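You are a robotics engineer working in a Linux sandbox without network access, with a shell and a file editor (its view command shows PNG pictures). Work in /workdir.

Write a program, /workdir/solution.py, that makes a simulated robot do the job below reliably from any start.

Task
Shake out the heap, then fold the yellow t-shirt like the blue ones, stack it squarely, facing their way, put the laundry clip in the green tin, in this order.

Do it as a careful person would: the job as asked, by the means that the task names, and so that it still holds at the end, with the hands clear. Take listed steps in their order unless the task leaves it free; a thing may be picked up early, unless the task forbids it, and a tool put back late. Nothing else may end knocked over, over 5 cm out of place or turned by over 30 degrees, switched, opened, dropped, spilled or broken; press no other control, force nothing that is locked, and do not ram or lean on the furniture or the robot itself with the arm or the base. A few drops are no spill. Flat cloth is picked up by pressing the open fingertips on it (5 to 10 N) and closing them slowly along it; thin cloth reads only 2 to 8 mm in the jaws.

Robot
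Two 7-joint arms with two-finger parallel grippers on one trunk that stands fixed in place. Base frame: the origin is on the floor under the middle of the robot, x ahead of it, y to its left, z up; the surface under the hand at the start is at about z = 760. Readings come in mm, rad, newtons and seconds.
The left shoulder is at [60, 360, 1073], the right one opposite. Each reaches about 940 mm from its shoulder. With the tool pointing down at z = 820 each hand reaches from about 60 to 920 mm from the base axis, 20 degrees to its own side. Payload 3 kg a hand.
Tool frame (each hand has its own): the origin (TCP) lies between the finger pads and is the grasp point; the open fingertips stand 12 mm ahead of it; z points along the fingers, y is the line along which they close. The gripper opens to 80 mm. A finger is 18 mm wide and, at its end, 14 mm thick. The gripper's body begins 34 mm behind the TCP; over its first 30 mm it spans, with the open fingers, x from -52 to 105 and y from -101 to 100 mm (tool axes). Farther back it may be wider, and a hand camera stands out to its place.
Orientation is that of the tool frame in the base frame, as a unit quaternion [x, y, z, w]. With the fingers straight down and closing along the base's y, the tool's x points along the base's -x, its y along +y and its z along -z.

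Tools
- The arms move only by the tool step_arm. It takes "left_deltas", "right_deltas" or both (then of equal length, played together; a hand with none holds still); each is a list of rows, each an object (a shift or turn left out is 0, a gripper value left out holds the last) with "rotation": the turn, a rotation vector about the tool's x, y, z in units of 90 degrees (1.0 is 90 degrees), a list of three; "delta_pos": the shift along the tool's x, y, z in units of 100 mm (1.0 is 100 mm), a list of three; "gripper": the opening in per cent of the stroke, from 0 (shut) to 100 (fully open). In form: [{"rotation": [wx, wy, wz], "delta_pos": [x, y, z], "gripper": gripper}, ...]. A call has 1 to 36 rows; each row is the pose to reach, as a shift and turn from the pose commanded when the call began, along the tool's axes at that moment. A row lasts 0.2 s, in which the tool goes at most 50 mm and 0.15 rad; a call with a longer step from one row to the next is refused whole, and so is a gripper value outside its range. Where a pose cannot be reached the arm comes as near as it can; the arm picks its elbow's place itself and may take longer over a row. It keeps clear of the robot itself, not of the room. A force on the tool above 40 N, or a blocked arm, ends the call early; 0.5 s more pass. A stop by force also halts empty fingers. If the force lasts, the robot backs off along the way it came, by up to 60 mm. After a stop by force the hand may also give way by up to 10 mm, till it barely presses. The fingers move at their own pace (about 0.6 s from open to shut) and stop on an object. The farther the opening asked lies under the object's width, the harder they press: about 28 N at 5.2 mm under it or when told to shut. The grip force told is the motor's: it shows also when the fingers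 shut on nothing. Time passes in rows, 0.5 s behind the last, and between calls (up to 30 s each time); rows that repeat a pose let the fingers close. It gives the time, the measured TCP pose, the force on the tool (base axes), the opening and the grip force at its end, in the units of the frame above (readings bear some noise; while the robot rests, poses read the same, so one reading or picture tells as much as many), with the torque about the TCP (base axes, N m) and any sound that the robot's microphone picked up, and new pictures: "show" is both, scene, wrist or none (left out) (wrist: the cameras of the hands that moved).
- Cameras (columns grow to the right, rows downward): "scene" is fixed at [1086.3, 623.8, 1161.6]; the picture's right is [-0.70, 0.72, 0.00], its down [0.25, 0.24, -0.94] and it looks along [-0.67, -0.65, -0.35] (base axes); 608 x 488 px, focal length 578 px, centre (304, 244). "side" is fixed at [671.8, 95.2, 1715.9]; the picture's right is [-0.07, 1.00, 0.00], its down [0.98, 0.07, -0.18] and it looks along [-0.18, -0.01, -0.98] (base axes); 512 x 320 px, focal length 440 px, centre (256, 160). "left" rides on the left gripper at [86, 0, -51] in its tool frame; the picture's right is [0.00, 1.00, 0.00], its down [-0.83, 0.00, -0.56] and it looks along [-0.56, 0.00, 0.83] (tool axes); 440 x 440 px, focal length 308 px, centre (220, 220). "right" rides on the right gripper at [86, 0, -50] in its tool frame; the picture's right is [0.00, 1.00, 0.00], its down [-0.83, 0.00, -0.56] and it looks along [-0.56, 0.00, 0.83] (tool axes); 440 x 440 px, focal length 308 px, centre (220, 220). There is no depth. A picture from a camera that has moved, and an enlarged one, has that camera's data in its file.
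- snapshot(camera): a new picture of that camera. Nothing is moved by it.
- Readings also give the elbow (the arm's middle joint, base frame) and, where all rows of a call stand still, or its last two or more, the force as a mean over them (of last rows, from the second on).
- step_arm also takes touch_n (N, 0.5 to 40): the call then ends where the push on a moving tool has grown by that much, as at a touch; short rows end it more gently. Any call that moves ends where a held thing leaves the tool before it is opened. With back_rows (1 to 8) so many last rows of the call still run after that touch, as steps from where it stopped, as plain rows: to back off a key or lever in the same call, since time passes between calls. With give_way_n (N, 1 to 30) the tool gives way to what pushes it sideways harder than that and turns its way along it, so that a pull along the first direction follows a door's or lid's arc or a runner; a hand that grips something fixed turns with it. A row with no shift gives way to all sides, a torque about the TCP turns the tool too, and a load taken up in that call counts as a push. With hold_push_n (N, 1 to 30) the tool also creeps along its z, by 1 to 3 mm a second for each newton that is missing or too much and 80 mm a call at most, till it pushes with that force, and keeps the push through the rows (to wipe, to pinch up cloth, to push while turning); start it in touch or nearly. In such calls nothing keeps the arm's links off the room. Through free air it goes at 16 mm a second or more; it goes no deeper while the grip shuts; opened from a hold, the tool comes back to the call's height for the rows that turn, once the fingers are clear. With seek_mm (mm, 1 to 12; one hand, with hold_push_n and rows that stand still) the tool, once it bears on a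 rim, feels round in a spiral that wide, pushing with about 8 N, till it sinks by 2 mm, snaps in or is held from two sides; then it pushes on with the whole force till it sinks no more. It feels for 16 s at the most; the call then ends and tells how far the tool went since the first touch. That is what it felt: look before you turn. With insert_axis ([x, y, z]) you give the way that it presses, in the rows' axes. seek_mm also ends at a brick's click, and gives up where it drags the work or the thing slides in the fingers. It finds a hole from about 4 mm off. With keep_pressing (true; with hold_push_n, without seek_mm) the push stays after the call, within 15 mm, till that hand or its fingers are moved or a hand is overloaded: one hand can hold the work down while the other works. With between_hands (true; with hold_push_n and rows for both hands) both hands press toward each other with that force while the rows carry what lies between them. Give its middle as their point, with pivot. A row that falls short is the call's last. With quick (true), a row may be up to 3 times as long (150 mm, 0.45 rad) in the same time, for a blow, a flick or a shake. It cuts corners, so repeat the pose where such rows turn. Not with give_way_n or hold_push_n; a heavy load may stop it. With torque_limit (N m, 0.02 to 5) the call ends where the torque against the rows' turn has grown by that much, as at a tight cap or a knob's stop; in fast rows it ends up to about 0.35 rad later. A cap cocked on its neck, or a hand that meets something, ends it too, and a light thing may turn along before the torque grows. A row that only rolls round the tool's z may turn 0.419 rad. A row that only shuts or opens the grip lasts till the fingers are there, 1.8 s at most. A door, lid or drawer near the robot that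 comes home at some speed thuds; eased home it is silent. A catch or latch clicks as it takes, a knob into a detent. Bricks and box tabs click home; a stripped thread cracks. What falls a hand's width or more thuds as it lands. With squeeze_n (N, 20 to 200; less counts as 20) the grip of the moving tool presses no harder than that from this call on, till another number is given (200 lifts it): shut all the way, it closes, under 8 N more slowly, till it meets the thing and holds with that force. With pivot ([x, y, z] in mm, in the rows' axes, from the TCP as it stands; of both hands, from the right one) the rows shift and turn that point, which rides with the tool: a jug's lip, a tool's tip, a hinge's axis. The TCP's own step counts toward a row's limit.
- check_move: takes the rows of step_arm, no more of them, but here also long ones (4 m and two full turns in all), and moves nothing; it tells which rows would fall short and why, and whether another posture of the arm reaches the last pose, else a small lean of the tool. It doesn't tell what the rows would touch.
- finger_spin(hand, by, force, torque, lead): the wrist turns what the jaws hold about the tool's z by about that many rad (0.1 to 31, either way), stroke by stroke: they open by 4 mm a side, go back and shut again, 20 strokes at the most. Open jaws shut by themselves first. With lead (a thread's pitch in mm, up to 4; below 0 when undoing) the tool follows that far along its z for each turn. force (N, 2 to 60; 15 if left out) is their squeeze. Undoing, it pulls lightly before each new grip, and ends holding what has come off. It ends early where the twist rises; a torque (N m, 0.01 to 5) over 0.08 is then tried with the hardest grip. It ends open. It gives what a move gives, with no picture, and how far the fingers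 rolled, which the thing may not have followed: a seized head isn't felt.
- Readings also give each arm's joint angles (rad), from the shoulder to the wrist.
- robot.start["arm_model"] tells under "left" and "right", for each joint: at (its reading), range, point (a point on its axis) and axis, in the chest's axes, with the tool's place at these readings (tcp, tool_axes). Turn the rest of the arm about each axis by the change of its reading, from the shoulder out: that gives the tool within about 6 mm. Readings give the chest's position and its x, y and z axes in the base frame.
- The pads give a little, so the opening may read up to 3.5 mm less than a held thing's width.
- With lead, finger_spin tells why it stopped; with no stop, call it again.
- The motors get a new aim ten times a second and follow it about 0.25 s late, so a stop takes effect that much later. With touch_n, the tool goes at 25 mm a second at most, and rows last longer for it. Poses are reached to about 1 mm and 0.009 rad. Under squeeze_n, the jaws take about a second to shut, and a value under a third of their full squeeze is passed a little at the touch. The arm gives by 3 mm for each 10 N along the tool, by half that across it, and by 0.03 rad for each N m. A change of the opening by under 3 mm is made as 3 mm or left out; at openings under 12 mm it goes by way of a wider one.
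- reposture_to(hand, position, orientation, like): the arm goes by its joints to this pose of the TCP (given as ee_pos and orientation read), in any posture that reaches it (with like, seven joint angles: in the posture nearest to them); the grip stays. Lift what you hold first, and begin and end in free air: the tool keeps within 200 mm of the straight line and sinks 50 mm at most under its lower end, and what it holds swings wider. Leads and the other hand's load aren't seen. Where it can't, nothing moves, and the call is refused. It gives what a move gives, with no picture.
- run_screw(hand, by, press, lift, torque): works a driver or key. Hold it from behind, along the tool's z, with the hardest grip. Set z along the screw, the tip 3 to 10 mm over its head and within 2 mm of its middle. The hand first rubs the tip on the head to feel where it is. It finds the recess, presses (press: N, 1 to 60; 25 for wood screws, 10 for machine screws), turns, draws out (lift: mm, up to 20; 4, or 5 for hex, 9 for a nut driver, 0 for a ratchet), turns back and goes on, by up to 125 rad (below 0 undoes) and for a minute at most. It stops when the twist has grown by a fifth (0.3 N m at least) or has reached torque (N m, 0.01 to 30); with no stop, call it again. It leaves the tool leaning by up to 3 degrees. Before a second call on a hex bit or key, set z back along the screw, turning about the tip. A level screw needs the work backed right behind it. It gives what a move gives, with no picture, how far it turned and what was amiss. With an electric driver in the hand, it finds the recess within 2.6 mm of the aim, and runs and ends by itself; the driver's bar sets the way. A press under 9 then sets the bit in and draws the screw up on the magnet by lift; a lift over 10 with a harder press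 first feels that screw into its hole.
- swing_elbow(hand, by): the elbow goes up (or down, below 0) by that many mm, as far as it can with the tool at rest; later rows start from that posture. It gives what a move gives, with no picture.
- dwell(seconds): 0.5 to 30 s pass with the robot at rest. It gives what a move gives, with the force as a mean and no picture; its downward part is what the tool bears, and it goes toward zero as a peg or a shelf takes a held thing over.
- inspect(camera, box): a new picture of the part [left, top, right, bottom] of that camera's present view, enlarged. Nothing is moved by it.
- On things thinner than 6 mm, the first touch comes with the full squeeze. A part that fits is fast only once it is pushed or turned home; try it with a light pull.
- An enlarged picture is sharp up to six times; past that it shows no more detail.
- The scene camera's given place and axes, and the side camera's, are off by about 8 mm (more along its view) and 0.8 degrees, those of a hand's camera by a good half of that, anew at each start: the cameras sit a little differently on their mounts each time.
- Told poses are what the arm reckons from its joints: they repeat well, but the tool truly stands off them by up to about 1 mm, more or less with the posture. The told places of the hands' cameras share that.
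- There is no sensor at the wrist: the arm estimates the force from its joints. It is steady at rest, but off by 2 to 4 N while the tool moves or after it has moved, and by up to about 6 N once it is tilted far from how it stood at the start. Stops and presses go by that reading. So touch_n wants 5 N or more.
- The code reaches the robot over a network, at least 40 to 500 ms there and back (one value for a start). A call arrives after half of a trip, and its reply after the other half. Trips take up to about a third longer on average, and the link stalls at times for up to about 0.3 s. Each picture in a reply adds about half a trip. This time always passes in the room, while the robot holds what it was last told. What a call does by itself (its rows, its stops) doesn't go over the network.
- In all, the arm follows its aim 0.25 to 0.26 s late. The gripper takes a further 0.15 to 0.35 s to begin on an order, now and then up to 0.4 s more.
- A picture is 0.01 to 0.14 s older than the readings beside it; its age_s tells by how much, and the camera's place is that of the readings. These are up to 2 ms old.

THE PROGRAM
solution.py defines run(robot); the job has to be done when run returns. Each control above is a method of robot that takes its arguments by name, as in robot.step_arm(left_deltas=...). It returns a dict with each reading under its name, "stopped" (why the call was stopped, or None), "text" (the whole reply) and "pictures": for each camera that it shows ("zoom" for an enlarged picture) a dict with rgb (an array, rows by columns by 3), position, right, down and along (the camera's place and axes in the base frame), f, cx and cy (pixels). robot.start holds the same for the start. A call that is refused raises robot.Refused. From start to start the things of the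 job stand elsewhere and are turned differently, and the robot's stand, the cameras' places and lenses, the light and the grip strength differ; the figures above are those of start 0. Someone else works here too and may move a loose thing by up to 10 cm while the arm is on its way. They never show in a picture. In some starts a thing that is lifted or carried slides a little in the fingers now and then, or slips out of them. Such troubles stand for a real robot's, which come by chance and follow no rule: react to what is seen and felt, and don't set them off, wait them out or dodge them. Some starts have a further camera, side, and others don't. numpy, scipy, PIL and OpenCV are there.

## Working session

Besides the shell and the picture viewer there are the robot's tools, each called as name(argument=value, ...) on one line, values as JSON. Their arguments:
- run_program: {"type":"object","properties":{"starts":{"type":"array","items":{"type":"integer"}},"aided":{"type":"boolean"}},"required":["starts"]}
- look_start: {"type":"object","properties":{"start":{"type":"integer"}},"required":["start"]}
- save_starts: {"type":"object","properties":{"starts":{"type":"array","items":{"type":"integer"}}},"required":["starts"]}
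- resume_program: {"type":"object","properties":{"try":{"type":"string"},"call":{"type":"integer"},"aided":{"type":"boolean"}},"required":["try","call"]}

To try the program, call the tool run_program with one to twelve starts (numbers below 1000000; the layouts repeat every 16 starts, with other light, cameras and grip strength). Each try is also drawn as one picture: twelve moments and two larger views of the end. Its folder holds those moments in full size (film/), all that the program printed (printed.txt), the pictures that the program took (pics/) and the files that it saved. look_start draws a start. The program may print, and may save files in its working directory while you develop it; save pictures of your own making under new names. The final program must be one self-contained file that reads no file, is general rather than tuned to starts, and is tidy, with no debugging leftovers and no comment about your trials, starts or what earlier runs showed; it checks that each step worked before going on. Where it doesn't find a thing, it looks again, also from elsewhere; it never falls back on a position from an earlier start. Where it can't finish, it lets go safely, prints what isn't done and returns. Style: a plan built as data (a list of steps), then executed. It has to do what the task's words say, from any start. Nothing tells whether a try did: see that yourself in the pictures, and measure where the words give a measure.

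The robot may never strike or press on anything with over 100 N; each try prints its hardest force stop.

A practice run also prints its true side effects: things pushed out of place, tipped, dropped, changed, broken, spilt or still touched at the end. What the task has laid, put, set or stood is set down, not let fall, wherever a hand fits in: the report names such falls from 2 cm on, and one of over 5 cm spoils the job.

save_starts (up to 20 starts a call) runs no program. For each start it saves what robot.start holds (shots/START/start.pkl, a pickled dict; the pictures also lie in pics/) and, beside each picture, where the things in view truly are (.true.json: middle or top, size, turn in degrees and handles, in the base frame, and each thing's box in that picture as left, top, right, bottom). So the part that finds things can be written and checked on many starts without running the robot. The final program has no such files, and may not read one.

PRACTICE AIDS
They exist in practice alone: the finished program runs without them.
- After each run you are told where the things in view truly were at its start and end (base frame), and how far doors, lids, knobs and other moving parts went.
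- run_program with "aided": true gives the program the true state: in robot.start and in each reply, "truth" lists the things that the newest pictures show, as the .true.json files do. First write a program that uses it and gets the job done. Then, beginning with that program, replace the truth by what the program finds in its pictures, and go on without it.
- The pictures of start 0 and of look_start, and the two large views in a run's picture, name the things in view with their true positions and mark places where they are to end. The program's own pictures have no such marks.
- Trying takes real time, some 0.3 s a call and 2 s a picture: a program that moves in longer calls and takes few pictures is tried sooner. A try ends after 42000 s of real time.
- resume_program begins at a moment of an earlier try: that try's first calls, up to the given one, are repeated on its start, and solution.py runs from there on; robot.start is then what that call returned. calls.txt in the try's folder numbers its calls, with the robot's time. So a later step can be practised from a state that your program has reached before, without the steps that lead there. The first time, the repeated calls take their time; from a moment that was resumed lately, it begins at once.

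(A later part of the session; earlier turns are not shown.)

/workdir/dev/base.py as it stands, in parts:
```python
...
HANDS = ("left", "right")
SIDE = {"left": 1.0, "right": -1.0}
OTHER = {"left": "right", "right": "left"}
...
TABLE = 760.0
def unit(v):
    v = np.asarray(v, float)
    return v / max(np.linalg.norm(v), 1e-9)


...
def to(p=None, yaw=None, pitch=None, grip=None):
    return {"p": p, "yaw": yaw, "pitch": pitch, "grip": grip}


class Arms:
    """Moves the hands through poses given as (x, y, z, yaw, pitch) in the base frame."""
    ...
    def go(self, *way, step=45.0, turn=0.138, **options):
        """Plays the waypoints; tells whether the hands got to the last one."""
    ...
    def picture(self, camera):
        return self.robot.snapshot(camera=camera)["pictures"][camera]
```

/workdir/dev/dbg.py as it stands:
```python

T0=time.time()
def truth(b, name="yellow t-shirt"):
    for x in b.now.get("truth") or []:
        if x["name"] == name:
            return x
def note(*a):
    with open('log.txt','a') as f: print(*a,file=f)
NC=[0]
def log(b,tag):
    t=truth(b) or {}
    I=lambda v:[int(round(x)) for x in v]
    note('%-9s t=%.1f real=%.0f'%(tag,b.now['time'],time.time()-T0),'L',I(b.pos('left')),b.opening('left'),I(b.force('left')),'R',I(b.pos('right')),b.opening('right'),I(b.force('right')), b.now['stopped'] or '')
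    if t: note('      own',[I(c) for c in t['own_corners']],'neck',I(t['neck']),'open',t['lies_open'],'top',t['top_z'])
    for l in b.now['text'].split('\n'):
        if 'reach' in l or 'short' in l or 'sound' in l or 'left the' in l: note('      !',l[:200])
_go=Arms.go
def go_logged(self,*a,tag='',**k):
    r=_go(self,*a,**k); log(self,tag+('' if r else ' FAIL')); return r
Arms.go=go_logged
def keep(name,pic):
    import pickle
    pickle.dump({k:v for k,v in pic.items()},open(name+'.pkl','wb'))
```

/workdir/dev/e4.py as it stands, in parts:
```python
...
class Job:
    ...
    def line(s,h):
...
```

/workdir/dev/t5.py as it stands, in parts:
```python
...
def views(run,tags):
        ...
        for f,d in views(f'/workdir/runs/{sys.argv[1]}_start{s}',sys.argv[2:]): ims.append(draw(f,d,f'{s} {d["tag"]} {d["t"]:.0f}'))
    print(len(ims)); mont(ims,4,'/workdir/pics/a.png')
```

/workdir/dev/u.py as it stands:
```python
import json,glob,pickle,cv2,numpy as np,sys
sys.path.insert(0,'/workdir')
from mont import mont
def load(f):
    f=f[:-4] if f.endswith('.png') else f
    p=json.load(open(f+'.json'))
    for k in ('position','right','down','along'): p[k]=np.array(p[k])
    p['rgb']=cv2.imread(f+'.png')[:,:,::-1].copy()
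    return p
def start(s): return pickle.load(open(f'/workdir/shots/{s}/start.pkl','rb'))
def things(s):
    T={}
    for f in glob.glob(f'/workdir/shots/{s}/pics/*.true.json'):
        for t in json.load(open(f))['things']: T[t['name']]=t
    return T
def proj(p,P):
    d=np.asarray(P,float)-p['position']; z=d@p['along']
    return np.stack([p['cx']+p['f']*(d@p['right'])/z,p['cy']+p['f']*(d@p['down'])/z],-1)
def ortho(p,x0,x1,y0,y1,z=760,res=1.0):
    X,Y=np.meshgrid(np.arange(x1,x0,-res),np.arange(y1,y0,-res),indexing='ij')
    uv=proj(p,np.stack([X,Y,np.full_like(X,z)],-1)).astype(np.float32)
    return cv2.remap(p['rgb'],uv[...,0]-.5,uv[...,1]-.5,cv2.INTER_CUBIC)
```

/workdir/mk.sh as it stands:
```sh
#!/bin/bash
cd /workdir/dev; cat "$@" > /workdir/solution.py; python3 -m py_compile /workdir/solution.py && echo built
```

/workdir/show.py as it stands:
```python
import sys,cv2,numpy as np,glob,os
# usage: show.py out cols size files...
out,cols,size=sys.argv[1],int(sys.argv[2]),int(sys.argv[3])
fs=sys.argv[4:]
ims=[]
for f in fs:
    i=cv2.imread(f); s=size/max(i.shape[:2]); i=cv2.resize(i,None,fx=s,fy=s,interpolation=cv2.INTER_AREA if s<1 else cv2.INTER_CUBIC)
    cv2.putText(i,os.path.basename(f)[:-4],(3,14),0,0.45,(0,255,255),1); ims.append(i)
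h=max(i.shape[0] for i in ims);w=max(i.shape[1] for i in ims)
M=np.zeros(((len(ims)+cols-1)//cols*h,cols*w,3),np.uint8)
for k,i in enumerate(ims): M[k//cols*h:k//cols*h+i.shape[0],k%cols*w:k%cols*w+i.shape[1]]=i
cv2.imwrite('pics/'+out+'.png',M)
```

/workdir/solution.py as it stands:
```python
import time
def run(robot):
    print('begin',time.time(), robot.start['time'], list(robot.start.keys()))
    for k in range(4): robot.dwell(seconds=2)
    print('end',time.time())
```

resume_program(try="006_start4", call=2)

```text
start 4: the program ran to its end; ended at 17 s after 4 calls; force stops 0; side effects: none; picture: runs/007_start4/film.png
truly, at the start (base frame, mm): yellow t-shirt middle [703.0, 147.0, 793.0], its own corners (two of the hem, then the upper outer ends) [[765.0, 147.0, 762.0], [710.0, 140.0, 761.0], [671.0, 241.0, 761.0], [746.0, 75.0, 761.0]], the middle of its top edge [614.0, 167.0, 762.0], 20% lying open; laundry clip middle [599.0, 377.0, 768.0], turned 18.0 degrees; tee tin top [625.0, 527.0, 764.0], turned -99.0 degrees; green tin middle [625.0, 527.0, 775.0], turned -99.0 degrees; shallow wicker basket middle [681.0, -227.0, 790.0], turned -90.0 degrees
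truly, at the end (base frame, mm): yellow t-shirt middle [703.0, 147.0, 793.0], its own corners (two of the hem, then the upper outer ends) [[765.0, 147.0, 762.0], [710.0, 140.0, 761.0], [671.0, 241.0, 761.0], [746.0, 75.0, 761.0]], the middle of its top edge [614.0, 167.0, 762.0], 20% lying open; laundry clip middle [599.0, 377.0, 768.0], turned 18.0 degrees; tee tin top [625.0, 527.0, 764.0], turned -99.0 degrees; folded blue t-shirt middle [822.0, 439.0, 795.0], turned -88.0 degrees; green tin middle [625.0, 527.0, 775.0], turned -99.0 degrees; shallow wicker basket middle [681.0, -227.0, 790.0], turned -90.0 degrees; folded blue t-shirt middle [833.0, 431.0, 774.0], turned -91.0 degrees; flat wooden tray middle [829.0, 436.0, 764.0], turned -90.0 degrees; walnut middle [898.0, -109.0, 783.0], turned -150.0 degrees; walnut middle [898.0, -151.0, 783.0], turned -30.0 degrees; nut bowl middle [910.0, -130.0, 781.0], turned 0.0 degrees; cup of rice middle [940.0, 20.0, 786.0], turned 0.0 degrees
begin 1798678447.4203227 5.2 ['stopped', 'text', 'time', 'left_ee_pos', 'left_orientation', 'left_ft_force', 'left_torque', 'left_opening', 'left_gripper_force', 'left_joint angles', 'left_elbow', 'right_ee_pos', 'right_orientation', 'right_ft_force', 'right_torque', 'right_opening', 'right_gripper_force', 'right_joint angles', 'right_elbow', "left joints allow a turn about the tool's z of", "right joints allow a turn about the tool's z of", 'chest position', 'chest axes', 'pictures', 'arm_model']
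end 1798678486.8247147
```

resume_program(try="006_start10", call=2)

```text
start 10: the program ran to its end; ended at 17 s after 4 calls; force stops 0; side effects: none; picture: runs/008_start10/film.png
truly, at the start (base frame, mm): yellow t-shirt middle [707.0, 103.0, 793.0], its own corners (two of the hem, then the upper outer ends) [[645.0, 103.0, 762.0], [700.0, 110.0, 761.0], [739.0, 9.0, 761.0], [664.0, 175.0, 761.0]], the middle of its top edge [796.0, 83.0, 762.0], 19% lying open; laundry clip middle [642.0, 338.0, 768.0], turned -153.0 degrees; tee tin top [630.0, 487.0, 764.0], turned -84.0 degrees; green tin middle [630.0, 487.0, 775.0], turned -84.0 degrees
truly, at the end (base frame, mm): yellow t-shirt middle [707.0, 103.0, 793.0], its own corners (two of the hem, then the upper outer ends) [[645.0, 103.0, 762.0], [700.0, 110.0, 761.0], [739.0, 9.0, 761.0], [664.0, 175.0, 761.0]], the middle of its top edge [796.0, 83.0, 762.0], 19% lying open; laundry clip middle [642.0, 338.0, 768.0], turned -153.0 degrees; tee tin top [630.0, 487.0, 764.0], turned -84.0 degrees; shallow wicker basket middle [691.0, -242.0, 790.0], turned -85.0 degrees; green tin middle [630.0, 487.0, 775.0], turned -84.0 degrees; folded blue t-shirt middle [878.0, 379.0, 795.0], turned -89.0 degrees; folded blue t-shirt middle [889.0, 371.0, 774.0], turned -91.0 degrees; flat wooden tray middle [885.0, 376.0, 764.0], turned -90.0 degrees; walnut middle [898.0, -159.0, 783.0], turned -150.0 degrees; walnut middle [898.0, -201.0, 783.0], turned -30.0 degrees; cup of rice middle [940.0, -30.0, 786.0], turned 0.0 degrees; nut bowl middle [910.0, -180.0, 781.0], turned 0.0 degrees
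begin 1798678624.4152484 5.4 ['stopped', 'text', 'time', 'left_ee_pos', 'left_orientation', 'left_ft_force', 'left_torque', 'left_opening', 'left_gripper_force', 'left_joint angles', 'left_elbow', 'right_ee_pos', 'right_orientation', 'right_ft_force', 'right_torque', 'right_opening', 'right_gripper_force', 'right_joint angles', 'right_elbow', "left joints allow a turn about the tool's z of", "right joints allow a turn about the tool's z of", 'chest position', 'chest axes', 'pictures', 'arm_model']
end 1798678658.8478825
```

```bash
cd /workdir/runs; grep -a -A1 -E '^(laid|released|flat|hang|shaken|side hang|pinched)' 006_start10/log.txt | grep -v '^--' | sed 's/np.float64//g' | cut -c1-200 | sed -n 11,36p; grep -E ' (7[0-9]|8[0-9])\.' 006_start10/calls.txt; cd ../dev; python3 - <<'E'
from t5 import *
v=views('/workdir/runs/006_start10',['flat']); f,d=v[0]; p=load(f); print(f,d)
im=ortho(p,500,1000,-250,480,762,0.5)
for x in range(500,1001,50):
    cv2.line(im,(0,int((1000-x)*2)),(12,int((1000-x)*2)),(255,255,255)); cv2.putText(im,str(x),(14,int((1000-x)*2)+4),0,.5,(255,255,255))
for y in range(-250,480,50):
    cv2.line(im,(int((480-y)*2),0),(int((480-y)*2),12),(255,255,255)); cv2.putText(im,str(y),(int((480-y)*2)-12,28),0,.5,(255,255,255))
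cv2.imwrite('/workdir/pics/a.png',np.clip(im[...,::-1]*1.6,0,255))
E
```

```text
pinched   t=64.9 real=2764 L [674, 27, 775] 4.3 [2, 0, 6] R [828, -111, 929] 4.6 [1, 0, 1] 
      own [[755, 74, 774], [826, -111, 901], [655, 29, 760], [809, 200, 765]] neck [779, 216, 761] open 0.33 top 929.0
hang      t=68.5 real=2925 L [522, 232, 1198] 3.9 [0, 1, 0] R [520, -53, 1197] 4.6 [0, -1, 1] 
      own [[592, -2, 939], [514, -53, 1171], [522, 254, 1182], [543, 116, 763]] neck [555, 252, 973] open 0.14 top 1196.0
shaken    t=71.2 real=3006 L [522, 232, 1197] 3.9 [0, 0, 0] R [519, -53, 1198] 4.6 [1, 0, -1] 
      own [[589, 24, 936], [513, -53, 1172], [521, 254, 1181], [532, 114, 756]] neck [543, 252, 970] open 0.13 top 1198.0
side hang t=73.6 real=3079 L [490, 190, 957] 3.9 [1, 0, -1] R [489, -88, 878] 4.6 [3, 0, 0] 
      own [[539, -63, 617], [481, -88, 854], [489, 212, 942], [488, 177, 501]] neck [543, 213, 735] open 0.13 top 956.0
laid      t=77.6 real=3251 L [860, 191, 875] 3.9 [0, 0, 1] R [804, -89, 812] 4.6 [2, -1, -1] 
      own [[565, -43, 765], [795, -88, 793], [861, 212, 859], [531, 150, 669]] neck [689, 248, 762] open 0.63 top 874.0
released  t=80.2 real=3382 L [872, 190, 875] 39.9 [0, 1, 1] R [813, -89, 847] 39.6 [2, 0, 1] 
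      own [[565, -43, 764], [817, -74, 794], [864, 206, 772], [529, 151, 669]] neck [688, 250, 762] open 0.67 top 802.0
flat      t=83.4 real=3426 L [622, 89, 1126] 80.0 [0, 1, 1] R [599, -309, 1077] 79.6 [0, 0, -1] 
      own [[565, -43, 764], [818, -74, 794], [864, 206, 772], [529, 151, 669]] neck [688, 250, 762] open 0.67 top 802.0
pinched   t=89.6 real=3579 L [593, 203, 775] 3.8 [1, -1, 9] R [595, -100, 775] 0.0 [-2, 0, 4] 
      own [[565, -43, 762], [821, -66, 795], [850, 218, 772], [531, 164, 682]] neck [668, 254, 762] open 0.65 top 803.0
pinched   t=111.3 real=4247 L [716, 208, 782] 4.0 [0, 0, 7] R [600, -308, 1078] 79.6 [0, -2, 2] 
      own [[652, -70, 765], [745, -1, 761], [738, 42, 762], [676, 122, 778]] neck [723, 221, 764] open 0.26 top 838.0
shaken    t=115.7 real=4419 L [650, 30, 1297] 3.9 [1, 0, 0] R [601, -308, 1078] 79.6 [0, -2, 0] 
      own [[630, 38, 899], [658, -29, 823], [704, 98, 967], [626, 105, 1175]] neck [676, 78, 1229] open 0.11 top 1297.0
pinched   t=128.6 real=4854 L [669, 290, 987] 3.9 [0, 1, 1] R [628, -33, 776] 2.4 [-1, -1, 7] 
      own [[669, 87, 772], [644, -52, 766], [734, 163, 763], [649, 322, 855]] neck [686, 322, 911] open 0.28 top 988.0
hang      t=131.1 real=4950 L [520, 314, 1167] 3.9 [1, 0, -1] R [520, -134, 1165] 2.2 [0, 0, -1] 
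      own [[444, 20, 942], [523, -137, 1128], [471, 111, 918], [490, 335, 1031]] neck [513, 310, 1093] open 0.22 top 1167.0
shaken    t=133.1 real=5016 L [521, 315, 1168] 3.9 [0, -1, 0] R [519, -133, 1166] 2.2 [1, 0, 0] 
      own [[526, 24, 923], [527, -138, 1131], [563, 115, 915], [531, 337, 1030]] neck [528, 310, 1094] open 0.18 top 1168.0
25 71.2 s step_arm
26 73.6 s step_arm
27 77.6 s step_arm
28 80.2 s step_arm
29 83.4 s step_arm
30 85.9 s step_arm
31 87.8 s step_arm
32 89.6 s step_arm
/workdir/runs/006_start10/pics/041_left {'tag': 'flat', 't': 83.4, 'L': [622, 89, 1126], 'R': [599, -309, 1077], 'own': [[565, -43, 764], [818, -74, 794], [864, 206, 772], [529, 151, 669]], 'neck': [688, 250, 762]}[ WARN:0@0.228] global loadsave.cpp:1063 imwrite_ Unsupported depth image for selected encoder is fallbacked to CV_8U.
```

View /workdir/pics/a.png

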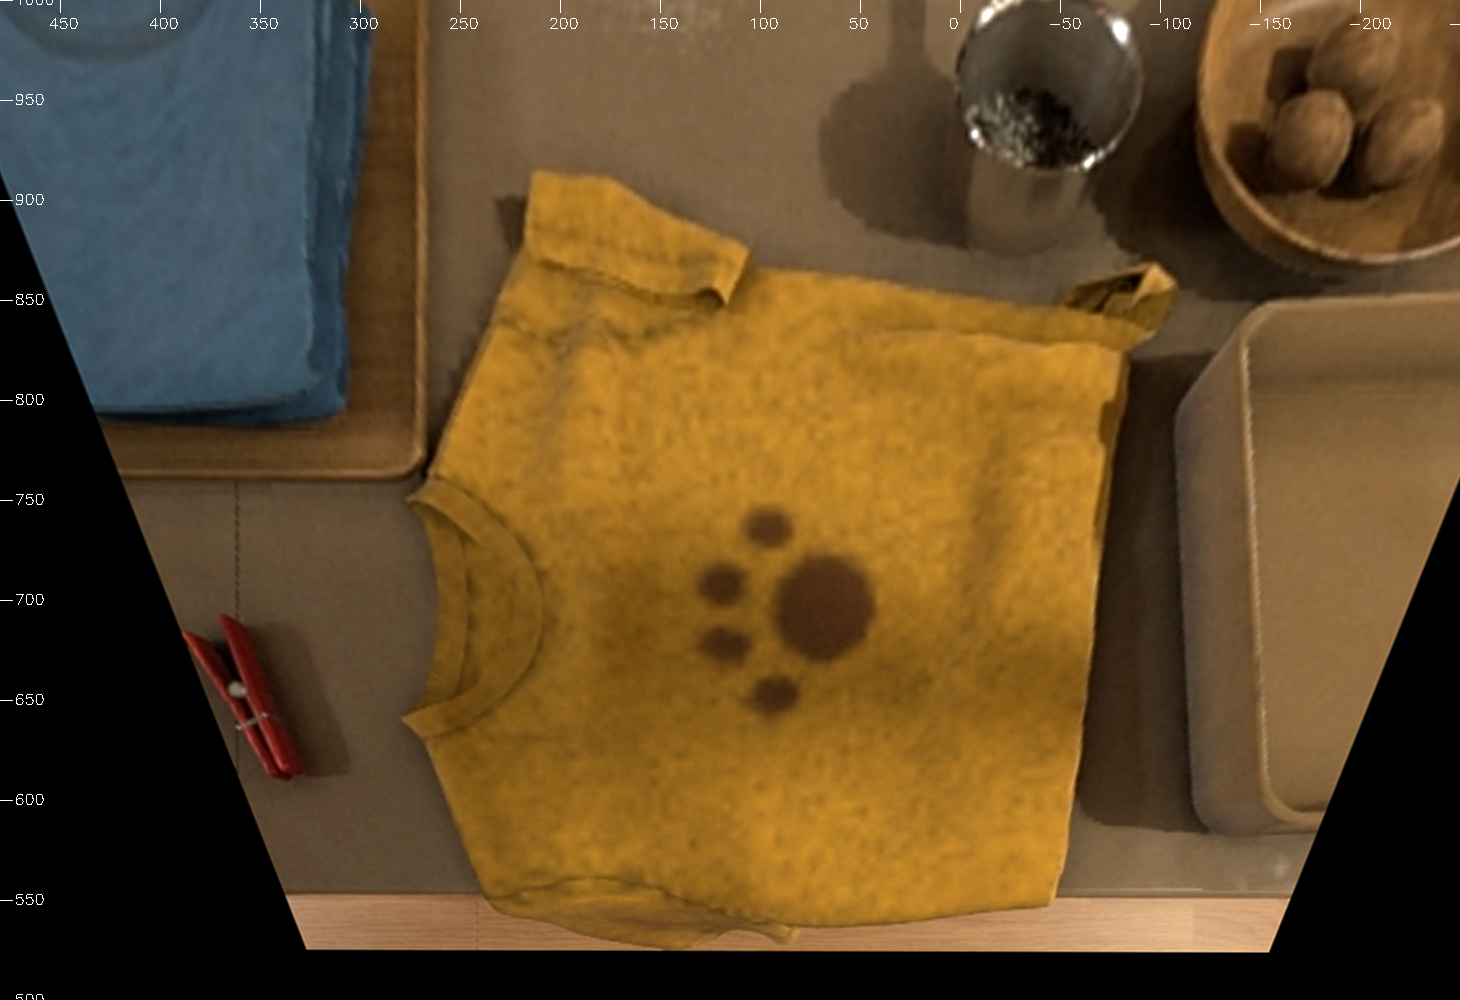

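```bash
cd /workdir; grep -E ' 9[0-9]\.' runs/006_start4/calls.txt; cat > dev/e5.py <<'E'

Z=np.array([0,0,1.]); X=np.array([1.,0,0]); Y=np.array([0,1.,0])
def flat(v): return np.array([v[0],v[1],0.])
def run(robot):
    b=Arms(robot)
    free=lambda *w,**k: b.go(*w,step=90,turn=.3,quick=True,**k)
    def own():
        t=truth(b); return np.array(t['own_corners']),np.array(t['neck'])
    def pinch(G,gap,extra=0):
        at=lambda z:{h:to([g[0],g[1],z],g[2],g[3],gap) for h,g in G.items()}
        free(at(TABLE+150),{**at(TABLE+70),'step':45},{**at(TABLE+21+extra),'step':25},tag='over')
        b.go(*[{h:to(grip=g) for h in G} for g in (gap,gap,0)],hold_push_n=7,show='wrist',tag='pinched')
    def view(tag,y=120):
        free({h:to(flat(b.aim[h])+Z*max(b.aim[h][2],900)) for h in HANDS},{'left':to([640,y,1080],0,0,80),'right':to([600,-280,1080],0,0,80)},show='both',tag=tag)
    rim=-117
    pinch({'left':(606,267,-90,0),'right':(600,-78,90,-15)},36)
    d=344; yh=rim+58
    at=lambda x,z,p=None:{'left':to([x,yh+d,z]),'right':to([x,yh,z],None,p)}
    b.go(at(600,830),at(600,980,0),at(490,1130),at(520,1070),at(490,1130),{'rows':1},step=80,turn=.3,quick=True,show='both',tag='hang')
    b.go({**at(490,880),'step':80},at(600,820),at(830,812),{**at(842,783),'step':20},step=50,quick=True,show='both',tag='laid')
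    b.go({h:to(grip=30) for h in HANDS},{**at(855,800),'step':15},at(855,850),tag='released')
    view('flat')
    O,N=own(); H=O[np.argmin(O[:2,0])]; S=O[2+np.argmin(O[2:,0])]
    xc=(N[0]+H[0]+145)/2; note('xc',xc,H,S,N)
    ps=np.array([max(574,xc-195),N[1]-122]); ph=np.array([H[0]+3,max(H[1]+22,rim+40)])
    pinch({'left':(*ps,0,0),'right':(*ph,90,-15)},36)
    back=xc-86-578; f=578
    rs=(xc-86)-ps[0]; rh=(xc-86)-ph[0]-10
    arc=lambda t,k=1,dz=0:{'left':to([f-rs*np.cos(t)*k,ps[1],TABLE+18+rs*np.sin(t)*.9+dz]),'right':to([f+8-(rh+8)*np.cos(t)*k,ph[1],TABLE+18+rh*np.sin(t)+dz])}
    b.go({'left':to([*ps,782]),'right':to([*ph,782])},arc(0,1,4),*[arc(t) for t in np.radians([30,60,90])],step=30,show='both',tag='flap up')
    b.go(*[arc(t) for t in np.radians([120,150])],arc(np.pi,.95,10),step=30,show='both',tag='flap over')
    b.go({h:to(grip=30) for h in HANDS},{**{h:to(b.aim[h][:3]+[8,0,70]) for h in HANDS},'step':20},tag='released')
    view('strip')
    O,N=own(); hem=(O[0]+O[1])/2; a=unit(flat(hem-N)); note('length',np.linalg.norm(hem-N))
    p=flat(hem)-a*20; p[0]=(hem[0]+N[0])/2; p[1]=max(p[1],rim+38)
    free({'right':to([620,-200,1050],90,0)},{'left':to([600,520,1080])},tag='aside')
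    pinch({'right':(p[0],p[1],90,-15)},32)
    q=flat(N)+a*38; c=(p+q)/2; r=np.linalg.norm(p-c)
    arc=lambda t:{'right':to(c+(p-c)*np.cos(t)+Z*(TABLE+20+r*.8*np.sin(t)+t*7),None,0 if t>.3 else None)}
    b.go(*[arc(t) for t in np.radians([15,35,60,90])],step=35,show='both',tag='hem up')
    b.go(*[arc(t) for t in np.radians([120,145,165,180])],step=35,show='both',tag='hem over')
    b.go({'right':to(grip=30)},{'right':to(b.aim['right'][:3]+[0,0,70]),'step':20},tag='released')
    free({'right':to([600,-150,1050],0,0,80)},tag='aside')
    view('packet',200)
    O,N=own(); note(truth(b))
    p=flat(N)+a*30; yaw=np.degrees(np.arctan2(a[0],-a[1]))
    free({'right':to([470,-60,900],-60+180,55)},tag='watch')
    pinch({'left':(p[0],p[1],yaw,0)},40,8)
    L=185; c=p+a*L
    arc=lambda t:{'left':to(c-a*L*np.cos(t)+Z*(TABLE+20+L*np.sin(t)))}
    b.go(*[arc(t) for t in np.radians([15,35,55,75])],{'left':to(c+Z*1050)},{'rows':1},step=30,show='both',tag='up')
    b.picture('right')
    pc=np.array([822.,439,0]); e=np.array([np.cos(.035),np.sin(.035),0]); top=806
    near=pc-e*100
    b.go({'left':to(near+Z*1050,92)},{'rows':2},step=30,show='both',tag='over pile')
    arc=lambda t,k:{'left':to(near+e*L*k*np.sin(t)+Z*(top+32+(L-10)*k*np.cos(t)))}
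    b.go(arc(0,1),arc(.4,.93),arc(.8,.9),step=25,show='both',tag='leaning')
    b.go(arc(1.2,.94),arc(1.57,1),step=22,show='both',tag='on pile')
    b.go({'left':to(grip=30)},{'left':to(b.aim['left'][:3]+[0,0,70]),'step':20},tag='released')
    free({'left':to([780,440,1080],0,0,80)},show='both',tag='result'); note(truth(b)); note(truth(b,'folded blue t-shirt'))
E
./mk.sh base.py vis.py geo.py dbg.py e5.py; cd dev; python3 fake.py 4; cut -c1-130 /tmp/fk/log.txt | grep -v '^   '
```

```text
36 91.9 s step_arm
37 94.4 s step_arm
38 96.5 s step_arm
39 99.0 s step_arm
built
far 10 right [633. 349. 801.]
far 10 right [637. 349. 788.]
far 11 right [637. 349. 788.]
far 11 right [639. 349. 806.]
far 11 right [641. 349. 823.]
far 11 right [643. 349. 840.]
far 11 right [645. 349. 858.]
far 14 right [700. 307. 870.]
far 14 right [700. 307. 830.]
far 14 right [700. 307. 806.]
far 14 right [700. 307. 781.]
far 15 right [700. 307. 781.]
far 15 right [700. 307. 781.]
far 15 right [700. 307. 781.]
far 16 right [700. 304. 799.]
far 16 right [700. 301. 817.]
far 16 right [700. 289. 840.]
4 calls 29 time 67.49999999999999
over      t=2.7 real=0 L [606, 267, 781] 36.0 [0, 0, 0] R [600, -78, 781] 36.0 [0, 0, 0] 
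pinched   t=4.0 real=0 L [606, 267, 781] 5 [0, 0, 0] R [600, -78, 781] 5 [0, 0, 0] 
hang      t=6.5 real=0 L [490, 285, 1130] 5 [0, 0, 0] R [490, -59, 1130] 5 [0, 0, 0] 
laid      t=10.2 real=0 L [842, 285, 783] 5 [0, 0, 0] R [842, -59, 783] 5 [0, 0, 0] 
released  t=11.9 real=0 L [855, 285, 850] 30.0 [0, 0, 0] R [855, -59, 850] 30.0 [0, 0, 0] 
flat      t=14.2 real=0 L [640, 120, 1080] 80.0 [0, 0, 0] R [600, -280, 1080] 80.0 [0, 0, 0] 
xc 700.0 [555. 327. 762.] [555. 327. 762.] [700. -73. 762.]
over      t=17.7 real=0 L [574, -195, 781] 36.0 [0, 0, 0] R [558, 349, 781] 36.0 [0, 0, 0] 
pinched   t=19.0 real=0 L [574, -195, 781] 5 [0, 0, 0] R [558, 349, 781] 5 [0, 0, 0] 
flap up   t=20.9 real=0 L [578, -195, 814] 5 [0, 0, 0] R [586, 349, 824] 5 [0, 0, 0] 
flap over t=22.6 real=0 L [616, -195, 788] 5 [0, 0, 0] R [637, 349, 788] 5 [0, 0, 0] 
released  t=24.3 real=0 L [624, -195, 858] 30.0 [0, 0, 0] R [645, 349, 858] 30.0 [0, 0, 0] 
strip     t=27.2 real=0 L [640, 120, 1080] 80.0 [0, 0, 0] R [600, -280, 1080] 80.0 [0, 0, 0] 
length 400.0
aside     t=30.1 real=0 L [600, 520, 1080] 80.0 [0, 0, 0] R [620, -200, 1050] 80.0 [0, 0, 0] 
over      t=33.2 real=0 L [600, 520, 1080] 80.0 [0, 0, 0] R [700, 307, 781] 32.0 [0, 0, 0] 
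pinched   t=34.5 real=0 L [600, 520, 1080] 80.0 [0, 0, 0] R [700, 307, 781] 5 [0, 0, 0] 
hem up    t=37.4 real=0 L [600, 520, 1080] 80.0 [0, 0, 0] R [700, 136, 928] 5 [0, 0, 0] 
hem over  t=39.7 real=0 L [600, 520, 1080] 80.0 [0, 0, 0] R [700, -35, 802] 5 [0, 0, 0] 
released  t=41.4 real=0 L [600, 520, 1080] 80.0 [0, 0, 0] R [700, -35, 872] 30.0 [0, 0, 0] 
aside     t=43.3 real=0 L [600, 520, 1080] 80.0 [0, 0, 0] R [600, -150, 1050] 80.0 [0, 0, 0] 
packet    t=45.0 real=0 L [640, 200, 1080] 80.0 [0, 0, 0] R [600, -280, 1080] 80.0 [0, 0, 0] 
{'name': 'yellow t-shirt', 'centre': [700, 147.0, 770], 'own_corners': [[845, 327.0, 762], [555, 327.0, 762], [845, 327.0, 762], [
watch     t=47.3 real=0 L [640, 200, 1080] 80.0 [0, 0, 0] R [470, -60, 900] 80.0 [0, 0, 0] 
over      t=51.0 real=0 L [700, -43, 789] 40.0 [0, 0, 0] R [470, -60, 900] 80.0 [0, 0, 0] 
pinched   t=52.3 real=0 L [700, -43, 789] 5 [0, 0, 0] R [470, -60, 900] 80.0 [0, 0, 0] 
up        t=56.2 real=0 L [700, 142, 1050] 5 [0, 0, 0] R [470, -60, 900] 80.0 [0, 0, 0] 
over pile t=59.7 real=0 L [722, 436, 1050] 5 [0, 0, 0] R [470, -60, 900] 80.0 [0, 0, 0] 
leaning   t=62.0 real=0 L [841, 440, 948] 5 [0, 0, 0] R [470, -60, 900] 80.0 [0, 0, 0] 
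on pile   t=63.9 real=0 L [907, 442, 838] 5 [0, 0, 0] R [470, -60, 900] 80.0 [0, 0, 0] 
released  t=65.6 real=0 L [907, 442, 908] 30.0 [0, 0, 0] R [470, -60, 900] 80.0 [0, 0, 0] 
result    t=67.5 real=0 L [780, 440, 1080] 80.0 [0, 0, 0] R [470, -60, 900] 80.0 [0, 0, 0] 
{'name': 'yellow t-shirt', 'centre': [700, 147.0, 770], 'own_corners': [[845, 327.0, 762], [555, 327.0, 762], [845, 327.0, 762], [
{'name': 'folded blue t-shirt', 'centre': [850.0, 427.0, 795.0], 'size': [189.0, 229.0, 21.0], 'yaw': -87.0, 'tilt': 0, 'foot_top_
```

```bash
cd /workdir; sed -i "s/at(600,980,0)/at(600,980)/; s/\[470,-60,900\],-60+180,55/[470,-60,900],55,55/" dev/e5.py; ./mk.sh base.py vis.py geo.py dbg.py e5.py
```

```text
built
```

resume_program(try="006_start4", call=38, aided=true)

```text
start 4: the program ran to its end; ended at 187 s after 30 calls; force stops 0; side effects: walnut was pushed out of place; picture: runs/009_start4/film.png
truly, at the start (base frame, mm): yellow t-shirt middle [703.0, 147.0, 793.0], its own corners (two of the hem, then the upper outer ends) [[765.0, 147.0, 762.0], [710.0, 140.0, 761.0], [671.0, 241.0, 761.0], [746.0, 75.0, 761.0]], the middle of its top edge [614.0, 167.0, 762.0], 20% lying open; laundry clip middle [599.0, 377.0, 768.0], turned 18.0 degrees; tee tin top [625.0, 527.0, 764.0], turned -99.0 degrees; green tin middle [625.0, 527.0, 775.0], turned -99.0 degrees; shallow wicker basket middle [681.0, -227.0, 790.0], turned -90.0 degrees
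truly, at the end (base frame, mm): yellow t-shirt middle [736.0, 334.0, 799.0], its own corners (two of the hem, then the upper outer ends) [[795.0, 393.0, 807.0], [917.0, 452.0, 830.0], [654.0, 383.0, 762.0], [643.0, 310.0, 798.0]], the middle of its top edge [659.0, 324.0, 762.0], 27% lying open; laundry clip middle [599.0, 377.0, 768.0], turned 18.0 degrees; tee tin top [625.0, 527.0, 764.0], turned -99.0 degrees; folded blue t-shirt middle [826.0, 438.0, 795.0], turned -87.0 degrees; shallow wicker basket middle [682.0, -230.0, 790.0], turned -90.0 degrees; folded blue t-shirt middle [838.0, 432.0, 774.0], turned -90.0 degrees; flat wooden tray middle [834.0, 435.0, 764.0], turned -88.0 degrees; green tin middle [625.0, 527.0, 775.0], turned -99.0 degrees
truly, parts that move: nutcracker lever turns from -7 (shut) to 100 (open) degrees: 100 at the start, 100 to 100 on the way, 100 at the end
```

```bash
cd /workdir; sed 's/np.float64//g' runs/009_start4/log.txt | cut -c1-190; ls runs/009_start4/pics | grep png | tr '\n' ' ' | sed 's/.png//g'; head -3 runs/009_start4/calls.txt; tail -3 runs/009_start4/calls.txt
```

```text
over      t=99.7 real=1718 L [607, 265, 781] 35.6 [0, 0, 0] R [598, -79, 781] 35.6 [1, 1, -1] 
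      own [[557, -108, 763], [830, -87, 783], [868, 242, 766], [533, 226, 656]] neck [694, 295, 762] open 0.8 top 793.0
pinched   t=102.0 real=1779 L [607, 265, 775] 3.2 [-1, 3, 6] R [598, -80, 776] 3.8 [1, 1, 7] 
      own [[565, -97, 762], [827, -95, 778], [863, 257, 769], [526, 235, 670]] neck [677, 299, 762] open 0.79 top 788.0
hang      t=105.1 real=1874 L [491, 287, 1127] 3.1 [0, 1, -2] R [490, -59, 1126] 3.8 [1, 1, -1] 
      own [[457, -75, 1101], [482, -77, 878], [481, 229, 800], [454, 249, 963]] neck [500, 323, 1041] open 0.18 top 1128.0
laid      t=109.4 real=2015 L [842, 284, 780] 3.2 [-2, 0, 3] R [842, -61, 781] 3.6 [-2, 1, 5] 
      own [[817, -86, 771], [626, -87, 762], [533, 257, 750], [688, 249, 770]] neck [767, 321, 772] open 0.69 top 789.0
released  t=113.0 real=2136 L [854, 285, 845] 30.2 [-1, 1, 0] R [854, -62, 844] 29.5 [2, 0, -3] 
      own [[811, -89, 770], [625, -87, 762], [534, 257, 747], [684, 246, 770]] neck [756, 326, 771] open 0.7 top 788.0
flat      t=115.7 real=2148 L [640, 123, 1076] 79.6 [0, 2, -1] R [599, -281, 1075] 79.9 [0, 1, -3] 
      own [[811, -89, 770], [625, -87, 762], [534, 257, 747], [684, 246, 770]] neck [756, 326, 771] open 0.7 top 788.0
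xc 763.0 [625. -87. 762.] [534. 257. 747.] [756. 326. 771.]
over      t=119.5 real=2188 L [573, 204, 778] 35.5 [1, 1, -1] R [627, -66, 776] 36.2 [3, 4, 1] 
      own [[811, -89, 770], [625, -86, 762], [534, 257, 747], [684, 246, 770]] neck [756, 326, 771] open 0.7 top 788.0
pinched   t=121.4 real=2245 L [575, 204, 774] 3.2 [1, 1, 7] R [628, -67, 776] 3.1 [2, 2, 6] 
      own [[794, -93, 770], [628, -76, 761], [532, 242, 754], [681, 243, 770]] neck [756, 325, 772] open 0.68 top 786.0
flap up   t=125.3 real=2354 L [577, 204, 867] 3.2 [-2, 1, 0] R [585, -65, 814] 3.1 [2, 1, -2] 
      own [[707, -85, 770], [585, -73, 799], [531, 190, 822], [590, 248, 778]] neck [660, 332, 762] open 0.5 top 868.0
flap over t=127.6 real=2424 L [675, 204, 784] 3.2 [-1, 1, 4] R [629, -65, 784] 3.1 [2, -2, -2] 
      own [[707, -85, 770], [629, -74, 770], [652, 187, 797], [627, 248, 778]] neck [660, 332, 762] open 0.42 top 802.0
released  t=130.1 real=2502 L [682, 204, 853] 30.2 [0, 2, -1] R [638, -65, 854] 30.1 [2, 0, -3] 
      own [[707, -85, 770], [645, -73, 786], [640, 164, 791], [625, 248, 779]] neck [660, 332, 762] open 0.42 top 812.0
strip     t=133.1 real=2516 L [641, 120, 1076] 79.9 [-1, 1, 0] R [602, -277, 1077] 79.6 [0, 0, 0] 
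      own [[707, -85, 770], [645, -73, 786], [640, 164, 790], [625, 248, 779]] neck [660, 332, 762] open 0.42 top 812.0
length 411.62239977921513
aside     t=137.2 real=2529 L [601, 520, 1077] 79.9 [-1, 2, 0] R [621, -199, 1047] 79.6 [1, -1, -4] 
      own [[707, -85, 770], [645, -73, 786], [640, 164, 790], [625, 248, 779]] neck [660, 332, 762] open 0.42 top 812.0
over      t=139.3 real=2546 L [600, 520, 1077] 79.9 [0, 1, 0] R [667, -60, 778] 31.7 [1, -1, 6] 
      own [[710, -85, 768], [645, -76, 768], [640, 164, 790], [625, 248, 779]] neck [660, 332, 762] open 0.42 top 812.0
pinched   t=142.3 real=2626 L [600, 520, 1077] 79.9 [0, 1, 0] R [668, -60, 778] 3.1 [-1, -1, 7] 
      own [[696, -84, 769], [660, -75, 768], [640, 164, 791], [625, 248, 779]] neck [660, 332, 762] open 0.41 top 812.0
hem up    t=145.1 real=2703 L [601, 520, 1077] 79.9 [-1, 1, 1] R [664, 116, 927] 2.9 [3, 0, -1] 
      own [[651, 109, 825], [653, 104, 911], [641, 164, 790], [625, 248, 779]] neck [660, 332, 762] open 0.28 top 930.0
hem over  t=148.1 real=2798 L [601, 520, 1077] 79.9 [0, 1, 0] R [660, 293, 799] 2.9 [1, -2, 3] 
      own [[659, 242, 798], [658, 289, 781], [644, 222, 784], [622, 249, 770]] neck [660, 333, 762] open 0.19 top 824.0
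released  t=150.5 real=2876 L [601, 520, 1077] 79.9 [0, 1, 1] R [660, 293, 866] 29.9 [2, 0, -2] 
      own [[662, 242, 804], [655, 292, 804], [645, 220, 789], [622, 247, 774]] neck [655, 330, 762] open 0.19 top 826.0
aside     t=152.9 real=2895 L [601, 521, 1076] 79.9 [2, 2, -1] R [599, -150, 1046] 79.9 [1, 1, -2] 
      own [[662, 242, 804], [655, 292, 804], [645, 220, 789], [622, 247, 774]] neck [655, 330, 762] open 0.19 top 826.0
packet    t=155.5 real=2905 L [641, 203, 1076] 79.9 [-1, -1, -1] R [600, -281, 1076] 79.9 [1, 2, -1] 
      own [[662, 242, 804], [655, 292, 804], [645, 220, 789], [622, 247, 774]] neck [655, 330, 762] open 0.19 top 826.0
{'name': 'yellow t-shirt', 'centre': [670.0, 231.0, 779.0], 'corners': [[739.0, 319.0, 777.0], [601.0, 342.0, 762.0], [603.0, 163.0, 770.0], [752.0, 150.0, 779.0]], 'top_z': 826.0, 'own_corn
watch     t=159.7 real=2919 L [641, 203, 1076] 79.9 [0, 3, 0] R [470, -61, 896] 79.9 [1, 1, 0] 
      own [[662, 242, 804], [655, 292, 804], [645, 220, 789], [622, 247, 774]] neck [655, 330, 762] open 0.19 top 826.0
over      t=161.8 real=2946 L [656, 303, 788] 40.0 [0, 1, 7] R [469, -62, 896] 79.9 [0, 2, 0] 
      own [[663, 244, 792], [660, 302, 794], [645, 222, 786], [622, 247, 770]] neck [655, 330, 761] open 0.19 top 820.0
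pinched   t=168.0 real=3173 L [656, 304, 784] 4.5 [0, 0, 7] R [469, -62, 896] 79.9 [0, 1, -1] 
      own [[662, 253, 796], [662, 304, 790], [644, 221, 788], [622, 247, 771]] neck [656, 329, 761] open 0.19 top 834.0
up        t=172.8 real=3311 L [662, 110, 1044] 4.3 [0, 2, -1] R [469, -62, 896] 79.9 [0, 1, -1] 
      own [[664, 78, 928], [669, 110, 1050], [633, 232, 810], [618, 243, 778]] neck [658, 322, 762] open 0.25 top 1053.0
over pile t=177.0 real=3421 L [722, 430, 1047] 3.8 [-1, 0, -1] R [469, -61, 896] 79.9 [-1, 1, -2] 
      own [[795, 394, 807], [721, 436, 1052], [648, 360, 761], [627, 288, 792]] neck [659, 324, 762] open 0.21 top 1052.0
leaning   t=179.6 real=3495 L [841, 435, 945] 3.8 [-1, 3, 0] R [469, -62, 896] 79.9 [-1, 0, -1] 
      own [[795, 393, 807], [841, 440, 951], [646, 363, 761], [629, 291, 792]] neck [659, 324, 762] open 0.23 top 951.0
on pile   t=182.0 real=3566 L [906, 438, 834] 3.8 [-1, 0, 0] R [469, -62, 896] 79.9 [0, 1, -2] 
      own [[795, 393, 807], [904, 443, 840], [654, 383, 762], [646, 311, 800]] neck [659, 324, 762] open 0.27 top 851.0
released  t=184.3 real=3627 L [907, 437, 904] 29.7 [-1, 1, -2] R [469, -61, 896] 79.9 [0, 1, -2] 
      own [[795, 393, 807], [917, 452, 830], [654, 383, 762], [643, 310, 798]] neck [659, 324, 762] open 0.27 top 851.0
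result    t=186.4 real=3636 L [780, 434, 1076] 79.9 [0, 2, 0] R [469, -61, 896] 79.9 [0, 0, -1] 
      own [[795, 393, 807], [917, 452, 830], [654, 383, 762], [643, 310, 798]] neck [659, 324, 762] open 0.27 top 851.0
{'name': 'yellow t-shirt', 'centre': [736.0, 334.0, 799.0], 'corners': [[826.0, 462.0, 808.0], [597.0, 328.0, 771.0], [745.0, 214.0, 777.0], [925.0, 435.0, 821.0]], 'top_z': 851.0, 'own_corn
{'name': 'folded blue t-shirt', 'centre': [826.0, 438.0, 795.0], 'size': [189.0, 229.0, 21.0], 'yaw': -87.0, 'tilt': 0, 'foot_top_z': [785.0, 806.0]}
053_left 053_right 056_left 056_right 057_left 057_right 057_scene 058_left 058_right 058_scene 060_left 060_right 060_scene 062_left 062_right 063_left 063_right 063_scene 064_left 064_right 064_scene 066_left 066_right 066_scene 069_right 071_right 071_scene 072_right 072_scene 075_left 075_right 075_scene 078_left 080_left 080_scene 081_right 082_left 082_scene 083_left 083_scene 084_left 084_scene 086_left 086_scene 1 2.6 s step_arm
2 5.2 s step_arm
3 7.6 s step_arm
66 182.0 s step_arm
67 184.3 s step_arm
68 186.4 s step_arm
```

```bash
cd /workdir; p=runs/009_start4/pics; python3 show.py o 4 440 $p/057_scene.png $p/058_scene.png $p/060_left.png $p/063_scene.png $p/064_scene.png $p/066_left.png $p/071_scene.png $p/072_scene.png $p/075_left.png $p/075_scene.png $p/078_left.png $p/080_scene.png
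```

```text
(no output)
```

View /workdir/pics/o.png

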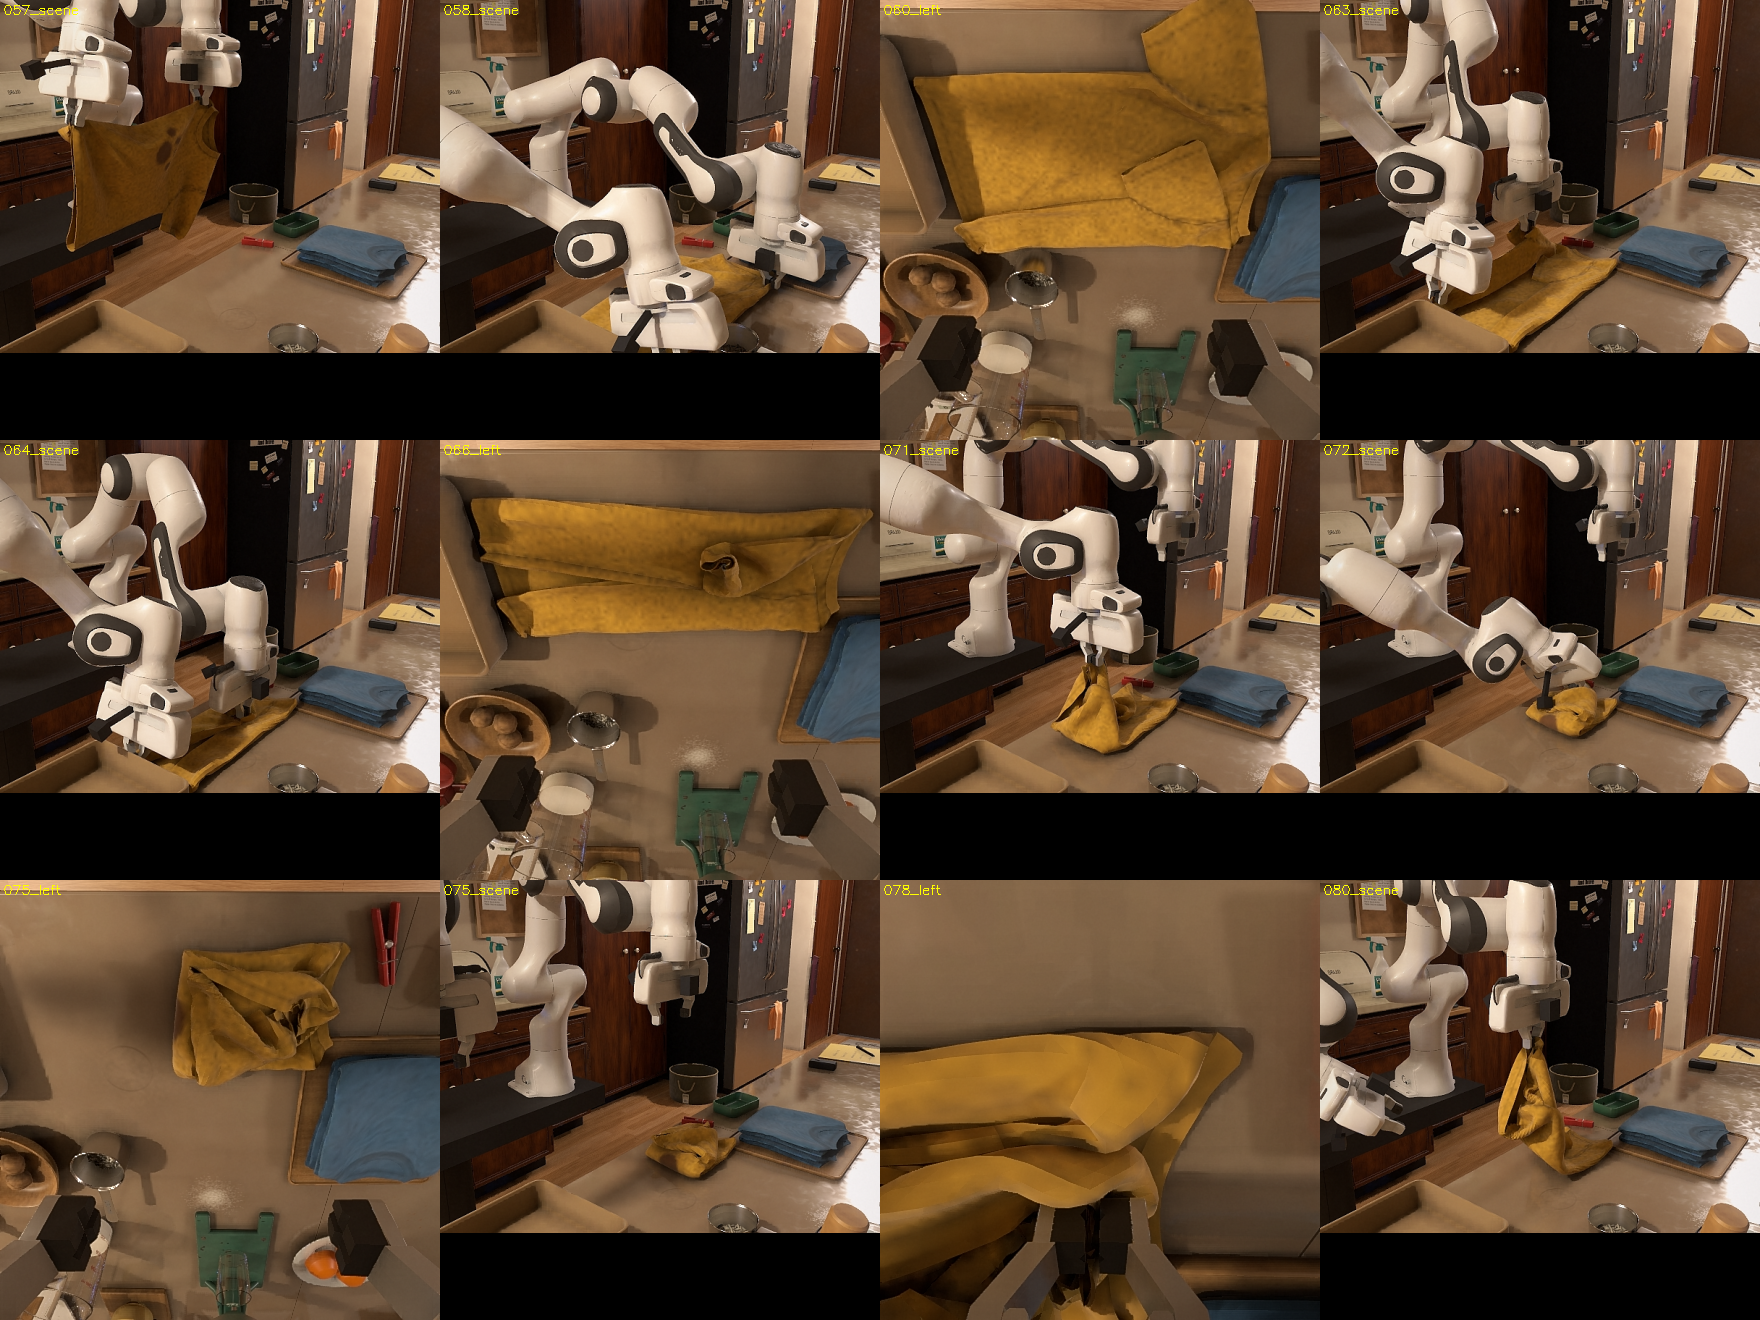

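```bash
cd /workdir; cat > dev/e6.py <<'E'

Z=np.array([0,0,1.])
def run(robot):
    b=Arms(robot)
    free=lambda *w,**k: b.go(*w,step=90,turn=.3,quick=True,**k)
    y0=truth(b)['centre'][1]
    def state(tag):
        note(tag,[(t['name'][:11],[int(v) for v in t['centre']],t['yaw']) for t in b.now['truth'] if t['name'] in('folded blue t-shirt','flat wooden tray')])
    free({'left':to([760,y0+290,1080],0,0),'right':to([600,y0-350,1080],0,0)},show='wrist',tag='look'); state('before')
    T=truth(b,'flat wooden tray'); c=np.array(T['centre']); a=np.radians(T['yaw']+90); e=np.array([np.cos(a),np.sin(a),0]); n=np.array([-e[1],e[0],0]); yaw=T['yaw']+90
    for name,p,z,F in (('top',c-e*50,806,8),('rim',c-e*137,769,8)):
        p=np.r_[p[:2],z+12]
        free({'left':to(p+Z*120,yaw,0,80 if name=='top' else 70)},{'left':to(p+Z*40),'step':40},{'left':to(p+Z*5),'step':18},show='wrist',tag='over '+name)
        b.go({'left':to(),'rows':3},hold_push_n=F,tag='pressed')
        q=b.aim['left'][:3].copy()
        b.go({'left':to(q+[0,-45,0])},{'left':to(q+[-25,-45,0],yaw-8)},step=12,hold_push_n=F,show='wrist',tag='pulled'); state(name+' pulled (0,-45),(-25,-45),-8')
        b.go({'left':to(np.r_[q[:2],b.aim['left'][2]],yaw)},step=12,hold_push_n=F,show='wrist',tag='pushed'); state(name+' back')
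        free({'left':to(b.aim['left'][:3]+Z*60),'step':30},{'left':to([760,y0+290,1080],0,0)},show='wrist',tag='look'); state('after')
        T=truth(b,'flat wooden tray'); c=np.array(T['centre'])
    def check(tag,*way):
        rows=b.rows(way,100,.35); D={}
        for h in rows[0]:
            p0,R0=b.told[h]
            D[h+'_deltas']=[{'delta_pos':(R0.T@(r[h][0]-p0)/100).tolist(),'rotation':(Rot.from_matrix(R0.T@r[h][1]).as_rotvec()/(np.pi/2)).tolist()} for r in rows]
        try: r=robot.check_move(**D); note(tag,len(rows),'|',r['text'][:260].replace('\n',' ; '))
        except robot.Refused as x: note(tag,'refused',x)
        return r
    y=y0-25
    free({h:to([620,y+SIDE[h]*250,1050],-45*SIDE[h],0,36) for h in HANDS},tag='ready')
    for far in HANDS:
        near=OTHER[far]
        for pn,pf in ((25,0),(15,0),(35,0)):
            P=lambda z,k:{near:to([588,y+SIDE[near]*k,z],0,pn),far:to([738,y+SIDE[far]*k,z],-180*SIDE[far],pf)}
            S=lambda x,z,d=75,p=8:{h:to([x,y-70+SIDE[h]*d,z],-90*SIDE[h],p) for h in HANDS}
            r=check(f'far={far} {pn} {pf}',P(900,150),P(830,0),P(775,0),P(1020,0),S(700,1020),S(800,1010),S(585,785))
    note({k:v for k,v in r.items() if k!='pictures'})
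    for d,p in ((75,0),(65,0),(65,10)):
        S=lambda x,z,yy:{h:to([x,yy+SIDE[h]*d,z],-90*SIDE[h],p) for h in HANDS}
        check(f'side {d} {p}',S(585,900,y0-80),S(585,780,y0-80),S(600,1060,y0-80),S(805,1040,y0+100),S(700,930,y0+100),S(595,830,y0+100))
    for k in b.now:
        if 'allow' in k: note(k,b.now[k])
E
./mk.sh base.py vis.py geo.py dbg.py e6.py
```

```text
built
```

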